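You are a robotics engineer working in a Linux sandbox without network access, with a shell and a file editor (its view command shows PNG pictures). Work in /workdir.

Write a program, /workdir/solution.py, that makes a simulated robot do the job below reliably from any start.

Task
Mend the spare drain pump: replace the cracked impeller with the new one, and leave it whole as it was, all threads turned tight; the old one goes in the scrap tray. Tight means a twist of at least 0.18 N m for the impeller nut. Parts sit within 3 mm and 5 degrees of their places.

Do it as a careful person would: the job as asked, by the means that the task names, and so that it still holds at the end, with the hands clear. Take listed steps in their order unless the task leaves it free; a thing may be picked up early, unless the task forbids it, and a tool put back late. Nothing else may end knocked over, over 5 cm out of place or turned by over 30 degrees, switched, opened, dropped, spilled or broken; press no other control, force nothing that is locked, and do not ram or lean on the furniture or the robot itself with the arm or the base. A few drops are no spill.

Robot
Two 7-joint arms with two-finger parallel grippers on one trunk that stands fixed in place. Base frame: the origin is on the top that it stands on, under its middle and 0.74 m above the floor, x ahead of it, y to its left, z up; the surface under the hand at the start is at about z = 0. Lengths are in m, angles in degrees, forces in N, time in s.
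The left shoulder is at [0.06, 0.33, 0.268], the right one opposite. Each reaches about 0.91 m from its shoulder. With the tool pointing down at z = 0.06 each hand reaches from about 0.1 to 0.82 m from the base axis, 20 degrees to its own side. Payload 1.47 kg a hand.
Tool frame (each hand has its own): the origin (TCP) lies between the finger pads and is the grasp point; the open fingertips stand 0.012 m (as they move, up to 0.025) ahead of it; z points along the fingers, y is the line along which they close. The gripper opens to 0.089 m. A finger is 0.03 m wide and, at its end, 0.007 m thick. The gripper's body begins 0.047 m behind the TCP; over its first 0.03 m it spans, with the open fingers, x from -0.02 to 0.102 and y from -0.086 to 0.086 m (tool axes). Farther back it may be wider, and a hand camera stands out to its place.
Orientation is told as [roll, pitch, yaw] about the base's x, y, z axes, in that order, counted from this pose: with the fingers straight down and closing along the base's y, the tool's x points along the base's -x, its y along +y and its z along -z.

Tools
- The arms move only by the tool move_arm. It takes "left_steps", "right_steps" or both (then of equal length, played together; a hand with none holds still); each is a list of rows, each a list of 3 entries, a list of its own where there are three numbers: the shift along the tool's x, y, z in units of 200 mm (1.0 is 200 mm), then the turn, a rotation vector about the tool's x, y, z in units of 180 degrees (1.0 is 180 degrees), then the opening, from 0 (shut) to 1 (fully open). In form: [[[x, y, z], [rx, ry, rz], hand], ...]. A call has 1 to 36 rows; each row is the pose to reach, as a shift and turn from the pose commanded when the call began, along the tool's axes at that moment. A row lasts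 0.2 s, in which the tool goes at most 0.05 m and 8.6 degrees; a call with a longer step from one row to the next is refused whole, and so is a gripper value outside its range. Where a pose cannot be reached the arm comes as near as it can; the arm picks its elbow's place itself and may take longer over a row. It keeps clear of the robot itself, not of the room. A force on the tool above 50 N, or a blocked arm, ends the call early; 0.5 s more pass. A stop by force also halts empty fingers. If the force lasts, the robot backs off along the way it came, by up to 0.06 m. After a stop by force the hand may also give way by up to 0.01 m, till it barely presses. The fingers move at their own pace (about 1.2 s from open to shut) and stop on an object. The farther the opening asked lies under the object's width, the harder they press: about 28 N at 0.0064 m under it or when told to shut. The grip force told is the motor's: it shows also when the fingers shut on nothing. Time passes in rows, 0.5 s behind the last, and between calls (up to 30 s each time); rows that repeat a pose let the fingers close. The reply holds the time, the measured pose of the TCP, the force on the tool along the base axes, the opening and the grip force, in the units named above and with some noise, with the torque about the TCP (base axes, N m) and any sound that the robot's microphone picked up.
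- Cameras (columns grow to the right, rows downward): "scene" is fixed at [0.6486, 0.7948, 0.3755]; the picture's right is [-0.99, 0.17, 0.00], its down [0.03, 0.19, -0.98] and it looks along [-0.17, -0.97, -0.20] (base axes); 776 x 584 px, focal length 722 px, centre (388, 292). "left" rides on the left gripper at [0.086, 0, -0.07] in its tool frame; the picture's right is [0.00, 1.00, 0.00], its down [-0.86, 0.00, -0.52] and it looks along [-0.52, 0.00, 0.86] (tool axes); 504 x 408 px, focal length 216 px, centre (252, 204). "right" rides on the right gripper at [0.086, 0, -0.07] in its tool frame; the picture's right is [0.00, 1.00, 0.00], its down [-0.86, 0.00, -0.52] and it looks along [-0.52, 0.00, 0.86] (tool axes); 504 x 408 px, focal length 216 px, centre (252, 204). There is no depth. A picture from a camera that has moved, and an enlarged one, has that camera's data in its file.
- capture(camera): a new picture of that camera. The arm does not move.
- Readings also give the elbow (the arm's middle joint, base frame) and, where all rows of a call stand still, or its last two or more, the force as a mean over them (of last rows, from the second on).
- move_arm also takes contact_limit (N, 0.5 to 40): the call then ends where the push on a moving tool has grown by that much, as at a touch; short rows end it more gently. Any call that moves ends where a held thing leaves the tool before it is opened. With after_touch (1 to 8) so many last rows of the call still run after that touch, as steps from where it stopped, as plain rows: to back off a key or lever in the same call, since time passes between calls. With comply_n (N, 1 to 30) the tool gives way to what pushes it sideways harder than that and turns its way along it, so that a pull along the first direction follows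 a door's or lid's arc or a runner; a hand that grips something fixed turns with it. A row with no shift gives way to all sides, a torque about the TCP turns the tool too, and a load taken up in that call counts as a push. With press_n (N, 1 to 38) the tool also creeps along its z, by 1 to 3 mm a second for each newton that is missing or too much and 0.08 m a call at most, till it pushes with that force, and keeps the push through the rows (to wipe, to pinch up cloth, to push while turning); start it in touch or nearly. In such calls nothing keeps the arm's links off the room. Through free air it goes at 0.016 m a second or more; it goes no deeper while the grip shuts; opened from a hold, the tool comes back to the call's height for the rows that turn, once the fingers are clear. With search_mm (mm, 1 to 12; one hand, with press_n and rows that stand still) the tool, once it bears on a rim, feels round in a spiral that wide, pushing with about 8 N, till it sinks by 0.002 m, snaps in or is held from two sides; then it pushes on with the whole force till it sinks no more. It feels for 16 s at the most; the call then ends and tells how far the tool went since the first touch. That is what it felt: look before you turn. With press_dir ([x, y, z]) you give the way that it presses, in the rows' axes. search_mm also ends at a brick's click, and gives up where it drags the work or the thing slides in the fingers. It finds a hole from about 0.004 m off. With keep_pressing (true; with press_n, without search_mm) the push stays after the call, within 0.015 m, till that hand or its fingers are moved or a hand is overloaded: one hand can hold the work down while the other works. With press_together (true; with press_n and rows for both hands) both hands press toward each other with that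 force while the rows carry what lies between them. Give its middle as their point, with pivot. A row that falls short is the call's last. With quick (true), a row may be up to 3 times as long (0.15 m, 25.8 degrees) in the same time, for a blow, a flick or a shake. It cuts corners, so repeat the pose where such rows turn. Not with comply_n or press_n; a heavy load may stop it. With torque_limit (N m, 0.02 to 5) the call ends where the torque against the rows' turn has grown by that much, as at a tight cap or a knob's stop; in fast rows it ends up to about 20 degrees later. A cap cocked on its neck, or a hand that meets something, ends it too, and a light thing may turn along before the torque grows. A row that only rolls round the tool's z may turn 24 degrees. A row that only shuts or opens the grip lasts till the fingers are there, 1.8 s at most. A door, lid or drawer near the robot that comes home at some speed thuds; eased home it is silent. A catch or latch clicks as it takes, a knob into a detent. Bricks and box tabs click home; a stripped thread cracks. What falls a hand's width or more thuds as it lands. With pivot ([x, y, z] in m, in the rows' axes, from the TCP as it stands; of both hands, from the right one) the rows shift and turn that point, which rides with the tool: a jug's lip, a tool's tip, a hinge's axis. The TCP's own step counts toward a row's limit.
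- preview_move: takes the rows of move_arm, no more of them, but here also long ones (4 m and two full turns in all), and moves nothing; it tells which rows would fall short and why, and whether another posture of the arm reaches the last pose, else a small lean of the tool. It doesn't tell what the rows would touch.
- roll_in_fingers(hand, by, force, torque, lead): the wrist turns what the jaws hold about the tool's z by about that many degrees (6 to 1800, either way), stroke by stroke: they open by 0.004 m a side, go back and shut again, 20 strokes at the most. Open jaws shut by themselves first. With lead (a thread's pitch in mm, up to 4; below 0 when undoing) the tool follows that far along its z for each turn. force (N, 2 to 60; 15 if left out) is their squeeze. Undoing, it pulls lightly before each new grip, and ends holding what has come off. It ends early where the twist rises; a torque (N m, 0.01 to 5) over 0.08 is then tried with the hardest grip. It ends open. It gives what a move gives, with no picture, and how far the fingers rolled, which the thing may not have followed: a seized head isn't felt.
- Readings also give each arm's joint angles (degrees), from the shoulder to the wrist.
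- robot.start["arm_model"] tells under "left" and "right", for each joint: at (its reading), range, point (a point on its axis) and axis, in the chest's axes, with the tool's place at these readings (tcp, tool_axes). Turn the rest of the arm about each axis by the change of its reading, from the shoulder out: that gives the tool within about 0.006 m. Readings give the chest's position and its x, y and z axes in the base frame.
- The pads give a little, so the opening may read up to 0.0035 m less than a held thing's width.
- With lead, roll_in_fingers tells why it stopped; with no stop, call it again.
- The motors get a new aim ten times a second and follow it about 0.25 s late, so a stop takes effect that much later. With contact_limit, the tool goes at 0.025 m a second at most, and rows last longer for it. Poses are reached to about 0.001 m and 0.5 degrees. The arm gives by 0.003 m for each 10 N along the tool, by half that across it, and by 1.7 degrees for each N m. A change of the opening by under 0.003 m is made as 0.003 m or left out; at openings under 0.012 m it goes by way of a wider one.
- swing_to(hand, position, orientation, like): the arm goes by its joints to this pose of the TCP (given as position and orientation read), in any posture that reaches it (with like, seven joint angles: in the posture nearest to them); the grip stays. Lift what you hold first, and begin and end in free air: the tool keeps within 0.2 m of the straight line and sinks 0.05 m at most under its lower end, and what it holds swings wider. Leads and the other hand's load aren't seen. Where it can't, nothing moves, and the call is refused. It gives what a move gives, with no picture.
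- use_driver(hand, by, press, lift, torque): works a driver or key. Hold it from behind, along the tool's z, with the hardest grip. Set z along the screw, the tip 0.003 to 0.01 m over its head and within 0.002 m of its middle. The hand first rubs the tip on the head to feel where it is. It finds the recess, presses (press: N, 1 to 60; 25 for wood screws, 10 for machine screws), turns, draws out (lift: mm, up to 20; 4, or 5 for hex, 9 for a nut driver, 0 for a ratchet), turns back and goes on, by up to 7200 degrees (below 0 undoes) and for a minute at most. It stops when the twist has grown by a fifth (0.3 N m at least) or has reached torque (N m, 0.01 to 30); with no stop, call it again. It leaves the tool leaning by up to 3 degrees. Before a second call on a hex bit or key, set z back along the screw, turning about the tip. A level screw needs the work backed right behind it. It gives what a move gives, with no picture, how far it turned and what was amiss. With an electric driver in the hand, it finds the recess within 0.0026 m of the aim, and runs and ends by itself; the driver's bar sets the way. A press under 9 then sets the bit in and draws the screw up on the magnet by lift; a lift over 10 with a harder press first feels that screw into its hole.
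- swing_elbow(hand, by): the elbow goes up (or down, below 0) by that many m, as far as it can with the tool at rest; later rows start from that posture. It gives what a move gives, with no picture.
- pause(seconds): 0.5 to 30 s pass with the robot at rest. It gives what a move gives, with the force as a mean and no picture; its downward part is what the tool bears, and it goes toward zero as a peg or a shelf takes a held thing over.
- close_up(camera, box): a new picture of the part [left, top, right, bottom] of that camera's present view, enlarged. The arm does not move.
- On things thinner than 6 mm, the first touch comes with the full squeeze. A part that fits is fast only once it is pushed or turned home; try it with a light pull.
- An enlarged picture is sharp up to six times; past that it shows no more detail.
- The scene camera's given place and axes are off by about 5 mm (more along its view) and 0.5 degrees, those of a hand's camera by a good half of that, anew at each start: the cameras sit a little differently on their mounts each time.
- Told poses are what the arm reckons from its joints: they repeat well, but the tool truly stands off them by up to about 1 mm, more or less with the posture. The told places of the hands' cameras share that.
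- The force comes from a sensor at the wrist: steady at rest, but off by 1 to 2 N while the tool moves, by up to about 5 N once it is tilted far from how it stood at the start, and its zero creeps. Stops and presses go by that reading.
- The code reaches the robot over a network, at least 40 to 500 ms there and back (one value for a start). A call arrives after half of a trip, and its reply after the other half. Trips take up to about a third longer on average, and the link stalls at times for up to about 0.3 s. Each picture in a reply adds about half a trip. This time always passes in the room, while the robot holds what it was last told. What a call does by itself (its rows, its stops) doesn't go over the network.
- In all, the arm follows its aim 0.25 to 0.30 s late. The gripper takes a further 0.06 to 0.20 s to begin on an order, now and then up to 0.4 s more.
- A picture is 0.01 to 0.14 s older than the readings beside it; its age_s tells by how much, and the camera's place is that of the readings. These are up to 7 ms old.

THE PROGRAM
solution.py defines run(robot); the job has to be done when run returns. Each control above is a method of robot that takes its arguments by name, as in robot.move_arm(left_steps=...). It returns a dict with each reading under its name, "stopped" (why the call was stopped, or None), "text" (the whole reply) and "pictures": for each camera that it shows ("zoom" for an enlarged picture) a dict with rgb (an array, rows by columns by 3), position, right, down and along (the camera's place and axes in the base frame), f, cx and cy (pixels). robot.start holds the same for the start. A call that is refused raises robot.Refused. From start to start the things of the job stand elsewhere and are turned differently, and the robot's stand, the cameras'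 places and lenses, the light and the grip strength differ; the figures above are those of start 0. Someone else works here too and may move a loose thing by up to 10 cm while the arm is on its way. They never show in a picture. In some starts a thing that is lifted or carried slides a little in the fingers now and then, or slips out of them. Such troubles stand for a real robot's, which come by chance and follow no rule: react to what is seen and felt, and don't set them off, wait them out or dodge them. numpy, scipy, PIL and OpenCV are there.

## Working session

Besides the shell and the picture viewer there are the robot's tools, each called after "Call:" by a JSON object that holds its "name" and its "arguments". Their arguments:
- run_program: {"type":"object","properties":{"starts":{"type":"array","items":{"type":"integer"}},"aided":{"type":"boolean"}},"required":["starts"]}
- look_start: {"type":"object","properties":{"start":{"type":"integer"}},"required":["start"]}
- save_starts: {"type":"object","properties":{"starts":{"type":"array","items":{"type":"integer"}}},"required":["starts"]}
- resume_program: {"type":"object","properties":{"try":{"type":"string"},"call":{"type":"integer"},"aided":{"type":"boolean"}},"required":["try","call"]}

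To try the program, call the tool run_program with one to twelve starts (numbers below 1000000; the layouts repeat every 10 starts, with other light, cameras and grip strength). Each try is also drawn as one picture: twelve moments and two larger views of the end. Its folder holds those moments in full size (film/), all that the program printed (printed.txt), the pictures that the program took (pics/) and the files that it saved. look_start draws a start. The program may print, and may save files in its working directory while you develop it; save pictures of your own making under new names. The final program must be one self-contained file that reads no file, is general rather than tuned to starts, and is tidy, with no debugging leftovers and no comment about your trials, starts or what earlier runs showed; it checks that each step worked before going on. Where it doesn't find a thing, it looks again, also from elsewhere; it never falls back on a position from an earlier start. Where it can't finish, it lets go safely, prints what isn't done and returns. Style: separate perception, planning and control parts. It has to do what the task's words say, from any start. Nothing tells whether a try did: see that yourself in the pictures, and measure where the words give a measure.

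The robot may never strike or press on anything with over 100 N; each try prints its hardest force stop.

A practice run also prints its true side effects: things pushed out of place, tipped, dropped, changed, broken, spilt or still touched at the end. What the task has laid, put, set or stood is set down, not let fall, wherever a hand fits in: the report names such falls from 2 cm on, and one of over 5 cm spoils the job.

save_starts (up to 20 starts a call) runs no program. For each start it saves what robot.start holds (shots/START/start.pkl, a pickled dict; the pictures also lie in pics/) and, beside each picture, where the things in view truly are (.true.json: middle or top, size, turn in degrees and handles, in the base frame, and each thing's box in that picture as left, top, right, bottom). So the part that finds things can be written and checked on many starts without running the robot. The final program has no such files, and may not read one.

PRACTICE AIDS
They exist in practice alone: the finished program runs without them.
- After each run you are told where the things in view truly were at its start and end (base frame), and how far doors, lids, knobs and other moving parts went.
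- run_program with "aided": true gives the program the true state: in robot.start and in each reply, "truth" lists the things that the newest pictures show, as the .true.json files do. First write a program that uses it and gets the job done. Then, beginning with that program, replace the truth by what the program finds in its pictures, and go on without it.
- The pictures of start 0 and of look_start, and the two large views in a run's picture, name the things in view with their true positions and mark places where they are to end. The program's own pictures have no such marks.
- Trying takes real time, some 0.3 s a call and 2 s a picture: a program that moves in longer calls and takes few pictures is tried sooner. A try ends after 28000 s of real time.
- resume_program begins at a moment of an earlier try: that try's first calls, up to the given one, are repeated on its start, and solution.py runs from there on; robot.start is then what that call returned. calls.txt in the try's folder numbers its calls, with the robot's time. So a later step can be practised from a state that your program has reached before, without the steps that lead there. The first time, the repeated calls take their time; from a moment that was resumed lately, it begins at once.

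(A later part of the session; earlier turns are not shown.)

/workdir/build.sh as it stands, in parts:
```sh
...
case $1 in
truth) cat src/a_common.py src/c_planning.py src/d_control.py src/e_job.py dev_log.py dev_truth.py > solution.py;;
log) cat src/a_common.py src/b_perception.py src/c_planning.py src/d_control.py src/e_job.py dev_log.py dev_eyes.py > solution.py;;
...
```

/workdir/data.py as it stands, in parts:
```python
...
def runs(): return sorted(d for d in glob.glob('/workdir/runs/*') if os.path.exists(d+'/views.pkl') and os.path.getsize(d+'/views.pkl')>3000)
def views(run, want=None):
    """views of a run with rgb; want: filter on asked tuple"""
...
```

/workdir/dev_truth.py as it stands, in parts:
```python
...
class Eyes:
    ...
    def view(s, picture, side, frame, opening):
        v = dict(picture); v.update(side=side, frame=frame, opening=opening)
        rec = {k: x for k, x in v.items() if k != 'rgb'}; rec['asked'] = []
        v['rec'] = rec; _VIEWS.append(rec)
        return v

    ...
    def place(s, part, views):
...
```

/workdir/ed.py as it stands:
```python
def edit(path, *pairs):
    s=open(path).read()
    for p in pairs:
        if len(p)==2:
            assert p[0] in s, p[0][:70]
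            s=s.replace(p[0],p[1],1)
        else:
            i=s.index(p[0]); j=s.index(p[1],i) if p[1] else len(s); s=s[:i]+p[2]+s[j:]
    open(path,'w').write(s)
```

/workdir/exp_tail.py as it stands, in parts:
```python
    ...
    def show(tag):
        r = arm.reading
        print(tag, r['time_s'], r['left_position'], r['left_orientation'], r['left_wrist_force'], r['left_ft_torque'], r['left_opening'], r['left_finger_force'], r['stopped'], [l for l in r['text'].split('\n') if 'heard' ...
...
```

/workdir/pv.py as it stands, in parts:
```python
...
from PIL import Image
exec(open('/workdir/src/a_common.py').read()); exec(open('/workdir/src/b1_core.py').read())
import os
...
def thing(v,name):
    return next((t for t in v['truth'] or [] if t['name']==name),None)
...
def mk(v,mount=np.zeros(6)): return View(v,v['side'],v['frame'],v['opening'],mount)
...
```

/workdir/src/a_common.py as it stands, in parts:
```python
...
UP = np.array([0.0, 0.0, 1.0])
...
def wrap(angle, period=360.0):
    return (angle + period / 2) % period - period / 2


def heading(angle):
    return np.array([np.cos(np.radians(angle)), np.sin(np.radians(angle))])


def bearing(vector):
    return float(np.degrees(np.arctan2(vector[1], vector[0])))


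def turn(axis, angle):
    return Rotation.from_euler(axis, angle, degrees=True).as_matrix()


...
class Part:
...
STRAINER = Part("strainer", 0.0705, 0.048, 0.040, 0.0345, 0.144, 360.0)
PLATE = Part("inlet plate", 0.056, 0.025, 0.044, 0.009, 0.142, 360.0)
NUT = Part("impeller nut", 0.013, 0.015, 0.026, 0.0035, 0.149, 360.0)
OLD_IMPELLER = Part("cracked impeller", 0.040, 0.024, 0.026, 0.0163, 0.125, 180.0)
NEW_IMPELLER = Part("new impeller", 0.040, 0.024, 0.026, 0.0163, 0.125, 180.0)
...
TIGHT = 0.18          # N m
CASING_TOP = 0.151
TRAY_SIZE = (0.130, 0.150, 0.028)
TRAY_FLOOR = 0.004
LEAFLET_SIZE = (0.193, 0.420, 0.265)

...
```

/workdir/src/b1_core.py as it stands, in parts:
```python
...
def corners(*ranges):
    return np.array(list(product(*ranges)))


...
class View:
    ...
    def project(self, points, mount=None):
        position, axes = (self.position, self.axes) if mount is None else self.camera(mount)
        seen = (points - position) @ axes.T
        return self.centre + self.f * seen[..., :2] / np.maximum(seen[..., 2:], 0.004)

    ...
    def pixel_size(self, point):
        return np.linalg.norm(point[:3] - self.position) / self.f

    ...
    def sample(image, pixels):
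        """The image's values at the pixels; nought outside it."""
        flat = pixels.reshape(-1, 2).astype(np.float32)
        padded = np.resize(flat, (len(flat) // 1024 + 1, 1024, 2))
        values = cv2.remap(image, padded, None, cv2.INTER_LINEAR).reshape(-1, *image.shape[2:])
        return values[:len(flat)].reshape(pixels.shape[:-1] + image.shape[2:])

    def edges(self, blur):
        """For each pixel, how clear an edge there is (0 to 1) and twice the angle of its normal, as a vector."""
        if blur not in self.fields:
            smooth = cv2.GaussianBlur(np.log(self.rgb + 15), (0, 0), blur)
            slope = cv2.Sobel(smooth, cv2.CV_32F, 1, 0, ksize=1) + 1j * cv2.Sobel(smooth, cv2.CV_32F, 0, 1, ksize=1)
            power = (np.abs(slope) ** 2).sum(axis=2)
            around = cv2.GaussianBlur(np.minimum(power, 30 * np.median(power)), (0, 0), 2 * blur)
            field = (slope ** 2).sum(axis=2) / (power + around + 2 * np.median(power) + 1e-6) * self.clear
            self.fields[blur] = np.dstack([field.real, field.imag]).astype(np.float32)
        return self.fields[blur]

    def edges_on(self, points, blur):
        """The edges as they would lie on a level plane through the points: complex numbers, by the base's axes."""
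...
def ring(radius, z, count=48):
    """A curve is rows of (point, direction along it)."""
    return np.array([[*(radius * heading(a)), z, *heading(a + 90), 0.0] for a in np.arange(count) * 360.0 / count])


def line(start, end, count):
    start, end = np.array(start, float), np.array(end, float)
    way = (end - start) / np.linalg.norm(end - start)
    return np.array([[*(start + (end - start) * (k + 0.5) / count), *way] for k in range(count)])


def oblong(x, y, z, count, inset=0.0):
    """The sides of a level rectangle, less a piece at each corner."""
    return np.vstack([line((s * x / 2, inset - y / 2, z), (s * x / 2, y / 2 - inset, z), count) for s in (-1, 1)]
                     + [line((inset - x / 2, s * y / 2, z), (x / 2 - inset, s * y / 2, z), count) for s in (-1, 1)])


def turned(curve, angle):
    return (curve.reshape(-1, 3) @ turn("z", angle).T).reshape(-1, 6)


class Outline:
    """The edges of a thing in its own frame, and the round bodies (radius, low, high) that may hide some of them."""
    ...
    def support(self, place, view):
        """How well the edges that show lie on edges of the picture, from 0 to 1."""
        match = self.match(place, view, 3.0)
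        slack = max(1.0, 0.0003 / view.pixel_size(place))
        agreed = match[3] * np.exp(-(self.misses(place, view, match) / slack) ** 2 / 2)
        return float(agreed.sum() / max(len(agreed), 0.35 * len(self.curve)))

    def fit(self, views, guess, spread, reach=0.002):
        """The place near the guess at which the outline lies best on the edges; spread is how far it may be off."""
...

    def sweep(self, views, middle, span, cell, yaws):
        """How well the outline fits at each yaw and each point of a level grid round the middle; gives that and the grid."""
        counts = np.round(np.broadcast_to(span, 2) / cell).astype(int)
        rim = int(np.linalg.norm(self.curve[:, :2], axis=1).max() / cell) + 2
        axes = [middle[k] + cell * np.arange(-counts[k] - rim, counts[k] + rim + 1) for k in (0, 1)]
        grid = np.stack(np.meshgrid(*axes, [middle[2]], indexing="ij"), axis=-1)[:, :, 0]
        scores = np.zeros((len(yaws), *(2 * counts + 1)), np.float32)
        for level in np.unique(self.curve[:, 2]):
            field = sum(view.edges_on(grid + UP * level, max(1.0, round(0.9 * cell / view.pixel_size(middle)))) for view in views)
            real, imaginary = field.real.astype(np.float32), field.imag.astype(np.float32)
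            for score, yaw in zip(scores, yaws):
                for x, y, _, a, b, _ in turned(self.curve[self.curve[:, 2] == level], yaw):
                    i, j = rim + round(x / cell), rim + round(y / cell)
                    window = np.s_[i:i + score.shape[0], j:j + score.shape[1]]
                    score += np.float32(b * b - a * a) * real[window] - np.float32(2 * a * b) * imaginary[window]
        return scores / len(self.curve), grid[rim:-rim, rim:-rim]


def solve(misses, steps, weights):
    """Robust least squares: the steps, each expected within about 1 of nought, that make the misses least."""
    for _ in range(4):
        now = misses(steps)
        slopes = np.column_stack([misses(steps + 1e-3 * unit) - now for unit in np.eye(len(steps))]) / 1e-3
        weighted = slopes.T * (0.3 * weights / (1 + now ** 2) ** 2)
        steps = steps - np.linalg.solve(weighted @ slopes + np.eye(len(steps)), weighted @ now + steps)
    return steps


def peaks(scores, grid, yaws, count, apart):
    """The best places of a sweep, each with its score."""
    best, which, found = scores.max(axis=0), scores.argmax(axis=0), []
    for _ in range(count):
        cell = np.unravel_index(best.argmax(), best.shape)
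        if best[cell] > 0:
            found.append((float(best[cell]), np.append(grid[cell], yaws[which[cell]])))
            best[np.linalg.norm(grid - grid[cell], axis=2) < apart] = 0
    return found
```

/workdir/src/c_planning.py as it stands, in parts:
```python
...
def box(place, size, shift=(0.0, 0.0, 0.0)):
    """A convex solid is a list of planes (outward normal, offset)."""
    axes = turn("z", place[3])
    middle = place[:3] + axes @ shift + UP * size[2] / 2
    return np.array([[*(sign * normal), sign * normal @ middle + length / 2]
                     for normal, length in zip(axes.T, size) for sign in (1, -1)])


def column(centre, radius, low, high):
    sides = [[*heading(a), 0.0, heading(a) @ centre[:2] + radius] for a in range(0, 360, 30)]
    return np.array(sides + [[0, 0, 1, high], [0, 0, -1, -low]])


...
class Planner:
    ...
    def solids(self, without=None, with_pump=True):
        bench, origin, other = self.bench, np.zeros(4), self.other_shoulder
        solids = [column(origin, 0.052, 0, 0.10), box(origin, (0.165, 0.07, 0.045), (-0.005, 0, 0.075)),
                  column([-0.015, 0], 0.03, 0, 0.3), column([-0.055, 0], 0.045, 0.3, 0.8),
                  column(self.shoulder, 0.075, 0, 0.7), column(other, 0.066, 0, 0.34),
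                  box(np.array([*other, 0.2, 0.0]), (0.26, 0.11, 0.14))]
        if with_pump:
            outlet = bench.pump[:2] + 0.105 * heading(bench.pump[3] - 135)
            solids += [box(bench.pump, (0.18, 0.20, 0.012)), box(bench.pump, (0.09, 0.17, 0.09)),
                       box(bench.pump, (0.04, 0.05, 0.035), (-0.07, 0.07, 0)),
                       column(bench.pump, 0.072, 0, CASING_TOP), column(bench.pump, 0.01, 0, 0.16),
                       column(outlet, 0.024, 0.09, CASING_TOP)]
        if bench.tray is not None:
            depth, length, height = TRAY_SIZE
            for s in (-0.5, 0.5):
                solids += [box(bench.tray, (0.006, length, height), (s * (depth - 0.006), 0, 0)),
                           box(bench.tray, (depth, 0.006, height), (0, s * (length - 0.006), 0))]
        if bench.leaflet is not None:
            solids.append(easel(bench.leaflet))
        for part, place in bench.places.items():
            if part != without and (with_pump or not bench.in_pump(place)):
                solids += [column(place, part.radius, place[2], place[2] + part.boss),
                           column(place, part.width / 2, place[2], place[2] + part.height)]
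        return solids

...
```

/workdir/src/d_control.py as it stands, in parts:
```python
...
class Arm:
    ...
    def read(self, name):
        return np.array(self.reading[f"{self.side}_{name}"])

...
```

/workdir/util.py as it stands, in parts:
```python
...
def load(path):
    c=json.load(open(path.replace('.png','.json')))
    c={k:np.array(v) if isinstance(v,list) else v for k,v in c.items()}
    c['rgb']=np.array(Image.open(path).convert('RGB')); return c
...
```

```bash
cd /workdir && grep -B1 -h "hold \[.*-1[0-9]\.[0-9]$" runs/02[23]*/log.txt | cut -c1-150; python3 - <<'E'
from ed import edit
edit('src/a_common.py',('PLATE = Part("inlet plate", 0.056,','PLATE = Part("inlet plate", 0.058,'),('CASING_TOP = 0.151\n','CASING_TOP = 0.151\nBOARD_SIZE = (0.180, 0.200, 0.012)\nOUTLET = (0.106, -125.0, 0.155)     # its top: distance and bearing from the pump\'s axis, and height\n'))
edit('src/c_planning.py',('0.105 * heading(bench.pump[3] - 135)','OUTLET[0] * heading(bench.pump[3] + OUTLET[1])'),('box(bench.pump, (0.18, 0.20, 0.012))','box(bench.pump, BOARD_SIZE)'),('column(outlet, 0.024, 0.09, CASING_TOP)','column(outlet, 0.02, 0.09, OUTLET[2])'))
E
cat > t7.py <<'E'
from pv import *
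import pickle
M=pickle.load(open('mounts.pkl','rb'))
out=[]
for r in data.runs()[4:14]:
    m=M[os.path.basename(r)]; V=data.views(r,lambda a:a[0]=='sight'); s=thing(V[0],'pump strainer'); pump=np.array([*s['centre'][:2],0,s['yaw']-90.])
    vs=[mk(v,m[:6]) for v in V]; best=[]
    for rad in (0.013,0.014,0.015,0.016):
      o=Outline([ring(rad,0)])
      for z in (0.15,0.155,0.16):
        g=np.array([*pump[:2]+0.106*heading(pump[3]-125),z,0]); f=o.fit(vs,g,np.array([.002,.002,.004,0]))
        best.append((np.mean([o.support(f,v) for v in vs]),rad,np.linalg.norm(f[:2]-pump[:2]),wrap(bearing(f-pump)-pump[3]),f[2]))
    print(np.round(max(best),4))
E
python3 t7.py
```

```text
      truth impeller nut [0.42, -0.129, 0.211] -166.0 tilt 0 [0.203, 0.218]
      hold [0.0008 0.0005 0.0279] 135.0 change [ 0.0008  0.0005 -0.0002] -15.9
--
      truth impeller nut [0.42, -0.13, 0.211] -167.0 tilt 0 [0.204, 0.219]
      hold [-0.      0.0004  0.0283] 133.9 change [-0.      0.0004  0.0002] -17.0
[   0.1815    0.016     0.1062 -125.1492    0.1483]
[   0.1817    0.016     0.1059 -124.8098    0.1489]
[   0.1901    0.016     0.1058 -124.8763    0.1496]
[   0.1438    0.016     0.1053 -124.9585    0.1498]
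[   0.1493    0.016     0.1061 -124.9493    0.1482]
[   0.1248    0.016     0.1057 -125.2191    0.1502]
[   0.1337    0.016     0.1058 -124.9409    0.1492]
[   0.1115    0.016     0.1057 -124.8874    0.1496]
[   0.1435    0.016     0.1057 -125.0356    0.1498]
[   0.1291    0.016     0.106  -125.038     0.1487]
```

```bash
cd /workdir && sed -i 's/OUTLET = (0.106, -125.0, 0.155)/OUTLET = (0.106, -125.0, 0.150)/' src/a_common.py && python3 - <<'E'
from ed import edit
edit('src/b1_core.py',
('''    def edges(self, blur):''','''    def colours(self, points):
        """(log of red over green, log of green over blue, log of green) at the points; NaN where they don't show."""
        pixels = self.project(points)
        red, green, blue = np.moveaxis(np.log(self.sample(self.rgb, pixels) + 8), -1, 0)
        shown = self.sample(self.clear, pixels) > 0.99
        return np.where(shown[..., None], np.stack([red - green, green - blue, green], axis=-1), np.nan)

    def edges(self, blur):'''),
('''    def sweep(self''','''    def candidates(self, views, middle, span, cell, yaws, count):
        """The likeliest places on a level grid round the middle, at the given yaws."""
        scores, grid = self.sweep(views, middle, span, cell, yaws)
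        best, which, found = scores.max(axis=0), scores.argmax(axis=0), []
        while len(found) < count and best.max() > 0:
            cell_at = np.unravel_index(best.argmax(), best.shape)
            found.append(np.append(grid[cell_at], yaws[which[cell_at]]))
            best[np.linalg.norm(grid - grid[cell_at], axis=2) < 4 * cell] = 0
        return found

    def sweep(self'''),
('''

def peaks(''',None,''))
E
cat > src/b2_eyes.py <<'E'


# ======================================================================================
# Perception: the things of the job
# ======================================================================================

def vane_edges():
    rows, winding = [], 2300.0      # degrees for each m of radius
    for radius, side in product(np.linspace(0.018, 0.036, 5), (-1, 1)):
        angle = 90 + winding * (radius - 0.0384)
        course = angle + np.degrees(np.arctan(radius * np.radians(winding)))
        rows.append([*(radius * heading(angle) + side * 0.0014 * heading(course + 90)), 0.015, *heading(course), 0.0])
    return np.vstack([turned(np.array(rows), angle) for angle in range(0, 360, 60)])


def shifted(curve, x, y=0.0, z=0.0):
    return curve + [x, y, z, 0, 0, 0]


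def leaflet_corners():
    depth, length, height = LEAFLET_SIZE
    return corners((-0.04, depth / 2), (-length / 2, length / 2), (0,)), corners((-0.054,), (-length / 2, length / 2), (height,))


def leaflet_outline():
    (_, _, left, right), (top_left, top_right) = leaflet_corners()
    return Outline([line(left, right, 30), line(top_left, top_right, 30), line(left, top_left, 5), line(right, top_right, 5)])


TAB = shifted(oblong(0.0105, 0.0204, 0.0052, 5, 0.001), 0.0598)
HUB_HOLE = oblong(0.0084, 0.0124, 0.0243, 7, 0.0008)
IMPELLER_OUTLINE = Outline([ring(0.040, 0.004), ring(0.0129, 0.0237, 30), vane_edges(), HUB_HOLE], [(0.0129, 0, 0.0237)])
OUTLINES = {STRAINER: Outline([ring(0.0702, 0.0311, 72), ring(0.0192, 0.0477, 36), ring(0.0201, 0.0328, 24)], [(0.020, 0.031, 0.0477)]),
            PLATE: Outline([ring(0.0576, 0.005, 60), ring(0.0177, 0.0252, 36), ring(0.0215, 0.0251, 24), TAB], [(0.022, 0, 0.025)]),
            NUT: Outline([ring(0.0033, 0.0151, 24), ring(0.0121, 0.0151, 30), ring(0.0128, 0.014, 30)]),
            OLD_IMPELLER: IMPELLER_OUTLINE, NEW_IMPELLER: IMPELLER_OUTLINE}
PUMP_TOP = Outline([shifted(ring(0.0702, 0.0311), 0, 0, STRAINER.seat), shifted(ring(0.0192, 0.0477, 16), 0, 0, STRAINER.seat)])
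PUMP_OUTLINE = Outline([PUMP_TOP.curve, oblong(*BOARD_SIZE, 10), shifted(ring(0.0165, OUTLET[2], 12), *OUTLET[0] * heading(OUTLET[1]))],
                       [(0.07, 0.02, 0.17)])
TRAY_OUTLINE = Outline([oblong(*TRAY_SIZE, 14, 0.01)])
LEAFLET_OUTLINE = leaflet_outline()
BENCH_MIDDLE, BENCH_SPAN = np.array([0.34, 0.0, 0.0]), (0.46, 0.6)
MOUNT_SPREAD = np.array([0.003, 0.003, 0.003, 0.005, 0.005, 0.005])
E
cat > t8.py <<'E'
from pv import *
import time
for r in data.runs()[4:]:
    V=data.views(r,lambda a:a[0]=='survey'); vs=[mk(v) for v in V]
    def first(name): return next((thing(v,name) for v in V if thing(v,name)),None)
    out=[]
    for name,o,cell,yaws in (('pump strainer',PUMP_TOP,0.005,[0]),('scrap tray',TRAY_OUTLINE,0.005,np.arange(0,180,5)),('new impeller',IMPELLER_OUTLINE,0.003,np.arange(0,60,10)),('drain pump leaflet',LEAFLET_OUTLINE,0.009,np.arange(0,360,3))):
        t0=time.time(); sc,gr=o.sweep(vs,BENCH_MIDDLE,BENCH_SPAN,cell,yaws); b=sc.max(0); t=first(name)
        d=np.linalg.norm(gr[...,:2]-t['centre'][:2],axis=2); i=np.unravel_index(np.where(d<0.03,b,-9).argmax(),b.shape)
        out.append(f"{name[-6:]} {b[i]:.2f}/{b[d>0.03].max():.2f} e{d[i]*1000:.0f} {time.time()-t0:.1f}s")
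    print(r[-2:],' | '.join(out),flush=True)
E
time python3 t8.py
```

```text
t0 rainer 3.01/0.65 e5 0.3s | p tray 4.60/3.20 e4 0.1s | peller 2.35/0.78 e1 0.9s | eaflet 2.10/1.89 e1 0.5sTraceback (most recent call last):
  File "/workdir/t8.py", line 9, in <module>
    d=np.linalg.norm(gr[...,:2]-t['centre'][:2],axis=2); i=np.unravel_index(np.where(d<0.03,b,-9).argmax(),b.shape)
                                ~^^^^^^^^^^
TypeError: 'NoneType' object is not subscriptable

real	0m2.740s
user	0m2.906s
sys	0m0.068s
```

```bash
cd /workdir && sed -i "s/    def first(name): return next((thing(v,name) for v in V if thing(v,name)),None)/    A=data.pickle.load(open(r+'\/views.pkl','rb'))\n    def first(name): return next((thing(v,name) for v in A if thing(v,name)),None)/" t8.py && time python3 t8.py
```

```text
t0 rainer 3.01/0.65 e5 0.3s | p tray 4.60/3.20 e4 0.1s | peller 2.35/0.78 e1 0.9s | eaflet 2.10/1.89 e1 0.5s
t1 rainer 1.62/0.69 e5 0.3s | p tray 3.53/2.63 e6 0.1s | peller 1.32/0.75 e4 1.0s | eaflet 1.84/1.87 e24 0.5s
t2 rainer 1.55/0.72 e0 0.3s | p tray 3.38/2.60 e9 0.1s | peller 1.18/0.88 e2 0.9s | eaflet 1.87/1.90 e24 0.5s
t3 rainer 1.47/0.67 e5 0.3s | p tray 2.92/2.31 e6 0.1s | peller 0.89/0.77 e4 0.9s | eaflet 1.87/1.71 e5 0.5s
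t4 rainer 1.03/0.70 e7 0.3s | p tray 2.93/2.86 e7 0.1s | peller 0.94/0.59 e13 0.9s | eaflet 1.70/1.69 e26 0.5s
t5 rainer 1.71/0.74 e0 0.3s | p tray 3.25/2.93 e7 0.1s | peller 0.89/0.86 e5 1.0s | eaflet 2.45/2.50 e24 0.5s
t6 rainer 1.64/0.74 e5 0.3s | p tray 3.92/2.47 e3 0.1s | peller 1.26/0.82 e2 0.9s | eaflet 1.80/1.63 e14 0.5s
t7 rainer 1.45/0.73 e0 0.3s | p tray 3.22/2.87 e6 0.1s | peller 1.36/0.89 e6 1.0s | eaflet 1.83/1.81 e7 0.5s
t8 rainer 1.77/0.92 e0 0.3s | p tray 3.75/2.25 e4 0.1s | peller 1.48/0.77 e2 1.0s | eaflet 1.98/1.83 e5 0.5s
t9 rainer 1.54/0.69 e0 0.3s | p tray 2.73/2.33 e10 0.1s | peller 1.01/0.88 e5 1.0s | eaflet 2.46/2.37 e26 0.5s
10 rainer 2.91/0.63 e0 0.3s | p tray 3.82/3.30 e19 0.1s | peller 2.14/0.74 e2 0.9s | eaflet 2.13/2.06 e9 0.5s
11 rainer 1.88/0.64 e0 0.3s | p tray 3.61/2.57 e1 0.1s | peller 1.40/0.84 e2 0.9s | eaflet 1.87/1.86 e24 0.5s
22 rainer 1.39/0.80 e0 0.3s | p tray 3.23/2.27 e5 0.1s | peller 1.07/0.86 e1 0.9s | eaflet 2.05/2.09 e16 0.5s
24 rainer 1.65/0.64 e0 0.2s | p tray 3.22/2.56 e7 0.1s | peller 1.03/0.69 e4 0.9s | eaflet 1.69/1.66 e29 0.5s
25 rainer 1.53/0.72 e0 0.3s | p tray 3.30/2.89 e3 0.1s | peller 1.48/0.85 e4 1.0s | eaflet 2.22/2.23 e24 0.5s
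26 rainer 1.79/0.69 e5 0.3s | p tray 3.94/2.45 e5 0.1s | peller 1.18/0.89 e5 0.9s | eaflet 1.95/1.81 e14 0.5s
27 rainer 1.59/0.77 e0 0.3s | p tray 3.39/2.76 e2 0.1s | peller 1.47/1.00 e2 0.9s | eaflet 2.00/2.02 e16 0.5s
28 rainer 1.60/0.81 e0 0.3s | p tray 3.85/2.53 e4 0.1s | peller 1.31/0.78 e3 0.9s | eaflet 1.81/1.71 e5 0.5s
29 rainer 1.78/0.67 e0 0.3s | p tray 3.05/2.66 e1 0.1s | peller 1.35/0.92 e2 1.0s | eaflet 2.67/2.54 e17 0.5s
30 rainer 2.85/0.62 e0 0.3s | p tray 3.82/3.21 e19 0.1s | peller 2.06/0.76 e2 0.9s | eaflet 2.10/2.03 e18 0.5s
31 rainer 1.60/0.70 e0 0.3s | p tray 3.20/2.39 e5 0.1s | peller 0.91/0.71 e3 0.9s | eaflet 1.42/1.35 e24 0.5s
32 rainer 1.70/0.80 e0 0.3s | p tray 3.55/2.82 e4 0.1s | peller 1.14/0.90 e6 1.0s | eaflet 1.70/1.60 e6 0.5s
33 rainer 1.73/0.61 e5 0.3s | p tray 3.41/2.33 e1 0.1s | peller 1.06/0.80 e6 0.9s | eaflet 1.89/1.68 e4 0.5s
34 rainer 1.76/0.61 e5 0.3s | p tray 3.51/2.83 e5 0.1s | peller 1.05/0.79 e3 0.9s | eaflet 1.89/1.91 e26 0.5s
real	0m46.364s
user	0m46.944s
sys	0m0.542s
```

```bash
cd /workdir && python3 - <<'E'
from ed import edit
edit('src/b1_core.py',
('''    def candidates(self''','''    def vote(self, views, guess, spread, reach):
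        """Let each view find the outline near the guess; gives the support of the best three, and their mean place."""
        fits = [self.fit([view], guess, spread, reach) for view in views]
        supports = np.array([self.support(place, view) for place, view in zip(fits, views)])
        return np.sort(supports)[-3:].mean(), np.average(fits, axis=0, weights=supports ** 4 + 1e-9)

    def candidates(self'''))
E
cat > t8.py <<'E'
from pv import *
import time
for r in data.runs()[4:]:
    V=data.views(r,lambda a:a[0]=='survey'); vs=[mk(v) for v in V]
    A=data.pickle.load(open(r+'/views.pkl','rb'))
    def first(name): return next((thing(v,name) for v in A if thing(v,name)),None)
    out=[]
    for name,o,cell,yaws,sp,reach,n in (('pump strainer',PUMP_TOP,0.005,[0],[.005,.005,.003,0],0.008,3),('scrap tray',TRAY_OUTLINE,0.005,np.arange(0,180,5),[.005,.005,.003,3],0.008,5),('new impeller',IMPELLER_OUTLINE,0.003,np.arange(0,60,10),[.005,.005,.003,8],0.005,4),('drain pump leaflet',LEAFLET_OUTLINE,0.009,np.arange(0,360,3),[.015,.015,.003,3],0.02,8)):
        t0=time.time(); t=first(name)
        res=sorted([o.vote(vs,c,np.array(sp),reach) for c in o.candidates(vs,BENCH_MIDDLE,BENCH_SPAN,cell,yaws,n)],key=lambda x:-x[0])
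        d=[np.linalg.norm(p[:2]-t['centre'][:2]) for _,p in res]
        out.append(f"{name[-4:]} {res[0][0]:.2f}/{max([s for (s,_),e in zip(res,d) if e>0.02]+[0]):.2f} e{d[0]*1000:.0f} y{wrap(res[0][1][3]-t['yaw']+90,60):.0f} {time.time()-t0:.1f}s")
    print(r[-2:],' | '.join(out),flush=True)
E
time python3 t8.py
```

```text
t0 iner 0.77/0.26 e2 y0 0.4s | tray 0.92/0.74 e4 y-0 0.4s | ller 0.73/0.32 e1 y1 1.2s | flet 0.86/0.75 e1 y-0 0.9s
t1 iner 0.78/0.30 e3 y0 0.4s | tray 0.67/0.62 e5 y-2 0.4s | ller 0.72/0.41 e4 y3 1.2s | flet 0.80/0.77 e2 y1 0.9s
t2 iner 0.78/0.36 e1 y0 0.4s | tray 0.71/0.65 e9 y-0 0.4s | ller 0.70/0.44 e1 y6 1.1s | flet 0.85/0.71 e3 y1 0.9s
t3 iner 0.76/0.31 e4 y0 0.4s | tray 0.75/0.63 e6 y-1 0.4s | ller 0.61/0.41 e5 y-19 1.2s | flet 0.84/0.74 e2 y-0 0.9s
t4 iner 0.63/0.39 e6 y0 0.4s | tray 0.76/0.63 e6 y0 0.3s | ller 0.62/0.40 e13 y3 1.2s | flet 0.81/0.72 e8 y0 1.0s
t5 iner 0.72/0.34 e1 y0 0.4s | tray 0.68/0.56 e7 y1 0.4s | ller 0.59/0.40 e6 y-3 1.3s | flet 0.69/0.69 e31 y0 0.9s
t6 iner 0.80/0.35 e3 y0 0.4s | tray 0.90/0.75 e3 y-0 0.4s | ller 0.71/0.44 e1 y-5 1.3s | flet 0.81/0.81 e33 y-0 0.9s
t7 iner 0.75/0.35 e1 y0 0.4s | tray 0.79/0.71 e5 y-1 0.4s | ller 0.69/0.39 e4 y3 1.2s | flet 0.83/0.73 e1 y-0 0.9s
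t8 iner 0.73/0.31 e0 y0 0.4s | tray 0.85/0.62 e2 y-0 0.4s | ller 0.72/0.39 e2 y1 1.2s | flet 0.88/0.79 e1 y0 0.9s
t9 iner 0.77/0.37 e1 y0 0.4s | tray 0.71/0.56 e10 y-1 0.4s | ller 0.64/0.43 e5 y8 1.2s | flet 0.80/0.80 e28 y0 0.9s
10 iner 0.77/0.21 e0 y0 0.4s | tray 0.67/0.37 e8 y-0 0.4s | ller 0.71/0.00 e1 y2 1.2s | flet 0.86/0.76 e5 y-0 0.9s
11 iner 0.73/0.30 e1 y0 0.4s | tray 0.75/0.58 e1 y-1 0.4s | ller 0.67/0.38 e2 y1 1.2s | flet 0.80/0.80 e109 y0 0.9s
22 iner 0.75/0.37 e1 y0 0.4s | tray 0.71/0.71 e21 y30 0.4s | ller 0.65/0.41 e1 y-1 1.2s | flet 0.67/0.67 e78 y1 0.9s
24 iner 0.79/0.38 e2 y0 0.4s | tray 0.76/0.63 e16 y-30 0.4s | ller 0.67/0.39 e5 y-9 1.1s | flet 0.74/0.74 e25 y1 0.9s
25 iner 0.78/0.39 e3 y0 0.4s | tray 0.85/0.63 e2 y-0 0.3s | ller 0.71/0.41 e5 y10 1.1s | flet 0.74/0.74 e32 y0 0.9s
26 iner 0.74/0.36 e3 y0 0.4s | tray 0.80/0.61 e5 y-1 0.3s | ller 0.70/0.41 e4 y-3 1.1s | flet 0.76/0.74 e10 y-0 0.8s
27 iner 0.69/0.30 e0 y0 0.4s | tray 0.80/0.60 e2 y-1 0.3s | ller 0.64/0.39 e2 y20 1.1s | flet 0.76/0.71 e11 y-0 0.8s
28 iner 0.78/0.36 e1 y0 0.4s | tray 0.82/0.70 e3 y-0 0.3s | ller 0.71/0.41 e4 y1 1.2s | flet 0.84/0.78 e2 y0 0.9s
29 iner 0.72/0.33 e1 y0 0.4s | tray 0.80/0.60 e1 y-1 0.4s | ller 0.66/0.42 e2 y17 1.1s | flet 0.80/0.77 e18 y-0 0.9s
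30 iner 0.76/0.00 e0 y0 0.4s | tray 0.79/0.55 e3 y-0 0.4s | ller 0.68/0.40 e2 y3 1.3s | flet 0.80/0.74 e16 y-0 1.0s
31 iner 0.80/0.43 e1 y0 0.4s | tray 0.69/0.60 e5 y1 0.4s | ller 0.62/0.43 e4 y-10 1.2s | flet 0.82/0.80 e6 y0 0.9s
32 iner 0.76/0.30 e2 y0 0.4s | tray 0.85/0.68 e4 y-1 0.4s | ller 0.65/0.39 e5 y7 1.2s | flet 0.83/0.70 e1 y1 0.9s
33 iner 0.72/0.32 e4 y0 0.4s | tray 0.82/0.66 e0 y-1 0.4s | ller 0.68/0.44 e6 y1 1.3s | flet 0.84/0.74 e1 y-0 0.9s
34 iner 0.71/0.33 e3 y0 0.4s | tray 0.79/0.61 e5 y0 0.4s | ller 0.66/0.42 e2 y-7 1.2s | flet 0.80/0.77 e3 y0 0.9s
real	1m9.926s
user	1m10.523s
sys	0m0.510s
```

```bash
cd /workdir && python3 - <<'E'
from ed import edit
edit('src/b1_core.py',
('''    def candidates(self''','''def solve(''','''    def candidates(self, views, middle, span, cell, yaws, count):
        """The places on a level grid round the middle at which the outline meets most edges."""
        def edges(points):
            return sum(view.edges_on(points, max(1.0, round(0.9 * cell / view.pixel_size(middle)))) for view in views)

        return sweep(self.curve[:, :3], (self.curve[:, 3:5] @ [1j, -1]) ** 2, edges, middle, span, cell, yaws, count)


def sweep(points, weights, field, middle, span, cell, yaws, count):
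    """Slide and turn the points over a level grid; gives the places where their weighted values of the field are highest.

    Complex weights and values stand for edges, by twice the angle of their normal."""
    counts = np.round(np.broadcast_to(span, 2) / cell).astype(int)
    rim = int(np.linalg.norm(points[:, :2], axis=1).max() / cell) + 2
    axes = [middle[k] + cell * np.arange(-counts[k] - rim, counts[k] + rim + 1) for k in (0, 1)]
    grid = np.stack(np.meshgrid(*axes, [middle[2]], indexing="ij"), axis=-1)[:, :, 0]
    scores = np.zeros((len(yaws), *(2 * counts + 1)), np.float32)
    for level in np.unique(points[:, 2]):
        values, at_level = field(grid + UP * level), points[:, 2] == level
        for score, yaw in zip(scores, yaws):
            spin = np.exp(-2j * np.radians(yaw)) if np.iscomplexobj(weights) else 1.0
            cells = rim + np.round(points[at_level] @ turn("z", yaw).T / cell).astype(int)
            for (i, j, _), weight in zip(cells, np.conj(weights[at_level]) * spin):
                score += (weight * values[i:i + score.shape[0], j:j + score.shape[1]]).real
    grid, best, found = grid[rim:-rim, rim:-rim], scores.max(axis=0), []
    while len(found) < count and best.max() > 0:
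        at = np.unravel_index(best.argmax(), best.shape)
        found.append(np.append(grid[at], yaws[scores[:, at[0], at[1]].argmax()]))
        best[np.linalg.norm(grid - grid[at], axis=2) < 4 * cell] = 0
    return found


'''))
s=open('src/b2_eyes.py').read()
s+='''

def mean_colours(views, points):
    colours = np.array([view.colours(points) for view in views])
    return np.nansum(colours, axis=0) / np.maximum(np.isfinite(colours).sum(axis=0), 1e-9)


def pale_patches(views, inside, outside, cell, yaws, count):
    """Places at which the inside points look most paler than the outside ones."""
    def paleness(points):
        return np.clip(mean_colours(views, points) @ [-1.5, -2.5, 1.0], 3.8, 5.2)

    weights = np.concatenate([np.full(len(inside), 1 / len(inside)), np.full(len(outside), -1 / len(outside))])
    return sweep(np.vstack([inside, outside]), weights, paleness, BENCH_MIDDLE, BENCH_SPAN, cell, yaws, count)


def leaflet_border(margin):
    """Points in the plane of the leaflet's sheet, so far outside its edges."""
    (_, _, left, right), (top, _) = leaflet_corners()
    slope = np.linalg.norm(top - left)
    flat = oblong(slope + 2 * margin, right[1] - left[1] + 2 * margin, 0, 12)[:, :2]
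    return (left + top) / 2 * [1, 0, 1] + flat @ [(top - left) / slope, [0, 1, 0]]
'''
open('src/b2_eyes.py','w').write(s)
E
cat > t8.py <<'E'
from pv import *
import time
for r in data.runs()[4:]:
    V=data.views(r,lambda a:a[0]=='survey'); vs=[mk(v) for v in V]
    A=data.pickle.load(open(r+'/views.pkl','rb'))
    def first(name): return next((thing(v,name) for v in A if thing(v,name)),None)
    out=[]
    for name,o,I,O,cell,yaws,sp,reach,n in (('scrap tray',TRAY_OUTLINE,np.vstack([oblong(.124,.144,.028,10,.005),oblong(.105,.125,.028,8)])[:,:3],oblong(.155,.175,.028,12)[:,:3],0.005,np.arange(0,180,5),[.005,.005,.002,3],0.006,3),
          ('drain pump leaflet',LEAFLET_OUTLINE,leaflet_border(-0.008),leaflet_border(0.012),0.007,np.arange(0,360,3),[.008,.008,.002,2],0.012,3)):
        t0=time.time(); t=first(name); C=pale_patches(vs,I,O,cell,yaws,n)
        res=[o.vote(vs,c,np.array(sp),reach) for c in C]
        out.append(f"{name[-4:]} "+' '.join(f"[{np.linalg.norm(c[:2]-t['centre'][:2])*1000:.0f}>{np.linalg.norm(p[:2]-t['centre'][:2])*1000:.0f} y{wrap(p[3]-t['yaw']+90,180):.0f} {s:.2f}]" for c,(s,p) in zip(C,res))+f" {time.time()-t0:.1f}s")
    print(r[-2:],' | '.join(out),flush=True)
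E
time python3 t8.py
```

```text
t0 tray [19>18 y90 0.49] [729>728 y50 0.21] [34>32 y-90 0.56] 0.3s | flet [5>4 y-0 0.83] [89>89 y-0 0.69] [54>54 y-0 0.73] 1.3s
t1 tray [15>14 y83 0.49] [65>65 y62 0.31] [26>25 y-83 0.35] 0.3s | flet [7>5 y1 0.67] [30>30 y7 0.42] [24>25 y-2 0.42] 1.2s
t2 tray [21>20 y88 0.59] [40>41 y89 0.43] [38>37 y-90 0.39] 0.3s | flet [1>1 y0 0.81] [162>162 y-4 0.43] [29>28 y-7 0.34] 1.3s
t3 tray [53>52 y89 0.38] [26>22 y89 0.46] [59>59 y89 0.32] 0.4s | flet [1>1 y-0 0.82] [186>186 y-0 0.53] [515>513 y62 0.23] 1.2s
t4 tray [14>13 y87 0.51] [22>21 y-0 0.56] [47>49 y-90 0.40] 0.3s | flet [5>3 y1 0.68] [370>366 y-0 0.50] [393>392 y-5 0.26] 1.2s
t5 tray [19>20 y82 0.39] [36>35 y-83 0.31] [39>37 y-90 0.53] 0.3s | flet [1>1 y-0 0.76] [140>141 y-0 0.54] [168>167 y1 0.47] 1.3s
t6 tray [24>25 y89 0.77] [40>41 y88 0.37] [14>13 y-0 0.65] 0.3s | flet [5>4 y-0 0.76] [33>33 y10 0.29] [33>32 y9 0.35] 1.3s
t7 tray [20>17 y89 0.63] [16>15 y-79 0.36] [45>44 y-83 0.33] 0.3s | flet [1>1 y-0 0.82] [36>35 y-10 0.30] [348>347 y-70 0.27] 1.2s
t8 tray [18>19 y86 0.47] [43>42 y32 0.28] [35>35 y86 0.39] 0.3s | flet [3>2 y0 0.83] [118>117 y0 0.69] [31>31 y9 0.30] 1.2s
t9 tray [17>16 y88 0.58] [52>53 y71 0.29] [45>44 y87 0.33] 0.3s | flet [4>1 y0 0.85] [27>27 y-7 0.35] [29>28 y8 0.51] 1.2s
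10 tray [526>527 y31 0.34] [16>16 y90 0.60] [39>39 y81 0.38] 0.3s | flet [5>4 y-0 0.86] [458>458 y33 0.34] [391>390 y54 0.31] 1.2s
11 tray [22>20 y-89 0.50] [68>68 y62 0.26] [11>10 y82 0.38] 0.3s | flet [6>4 y0 0.83] [29>29 y7 0.25] [40>40 y13 0.34] 1.3s
22 tray [21>20 y85 0.53] [40>40 y-89 0.50] [38>38 y-81 0.30] 0.3s | flet [7>6 y-0 0.59] [170>170 y-4 0.41] [635>635 y50 0.36] 1.3s
24 tray [51>52 y-90 0.38] [14>13 y88 0.59] [69>69 y60 0.29] 0.3s | flet [6>6 y1 0.78] [92>93 y-5 0.36] [69>69 y-5 0.37] 1.2s
25 tray [16>13 y88 0.57] [48>45 y-89 0.46] [19>19 y-79 0.34] 0.3s | flet [6>4 y-0 0.81] [161>161 y1 0.50] [412>410 y-85 0.26] 1.3s
26 tray [22>19 y89 0.63] [38>36 y89 0.49] [13>13 y1 0.56] 0.4s | flet [6>2 y-0 0.75] [24>25 y3 0.31] [29>30 y9 0.32] 1.3s
27 tray [16>15 y-90 0.62] [41>39 y-89 0.42] [17>15 y88 0.53] 0.4s | flet [1>1 y-0 0.82] [29>29 y-10 0.31] [580>580 y47 0.28] 1.2s
28 tray [14>14 y-90 0.57] [35>36 y-90 0.50] [427>428 y-63 0.39] 0.3s | flet [3>2 y0 0.86] [579>579 y66 0.20] [675>674 y30 0.16] 1.2s
29 tray [21>18 y88 0.66] [40>40 y88 0.48] [56>56 y52 0.26] 0.4s | flet [4>2 y-0 0.87] [215>215 y1 0.51] [96>95 y-0 0.72] 1.3s
30 tray [545>545 y82 0.31] [666>667 y46 0.28] [16>16 y89 0.58] 0.3s | flet [3>2 y-1 0.76] [396>397 y48 0.31] [594>594 y-49 0.26] 1.2s
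31 tray [546>546 y-53 0.38] [65>65 y62 0.31] [15>15 y82 0.43] 0.3s | flet [1>1 y1 0.81] [29>29 y-2 0.44] [40>40 y13 0.40] 1.1s
32 tray [19>19 y90 0.49] [45>43 y90 0.37] [42>42 y89 0.33] 0.3s | flet [1>0 y0 0.87] [162>163 y-4 0.37] [643>643 y44 0.17] 1.2s
33 tray [15>14 y89 0.69] [49>49 y89 0.34] [34>33 y85 0.35] 0.3s | flet [1>0 y-0 0.80] [178>179 y-0 0.52] [655>654 y71 0.25] 1.2s
34 tray [18>17 y-90 0.66] [40>40 y-90 0.54] [14>13 y0 0.56] 0.3s | flet [2>3 y0 0.81] [85>85 y0 0.68] [494>495 y34 0.26] 1.3s
real	0m39.707s
user	0m39.680s
sys	0m0.134s
```

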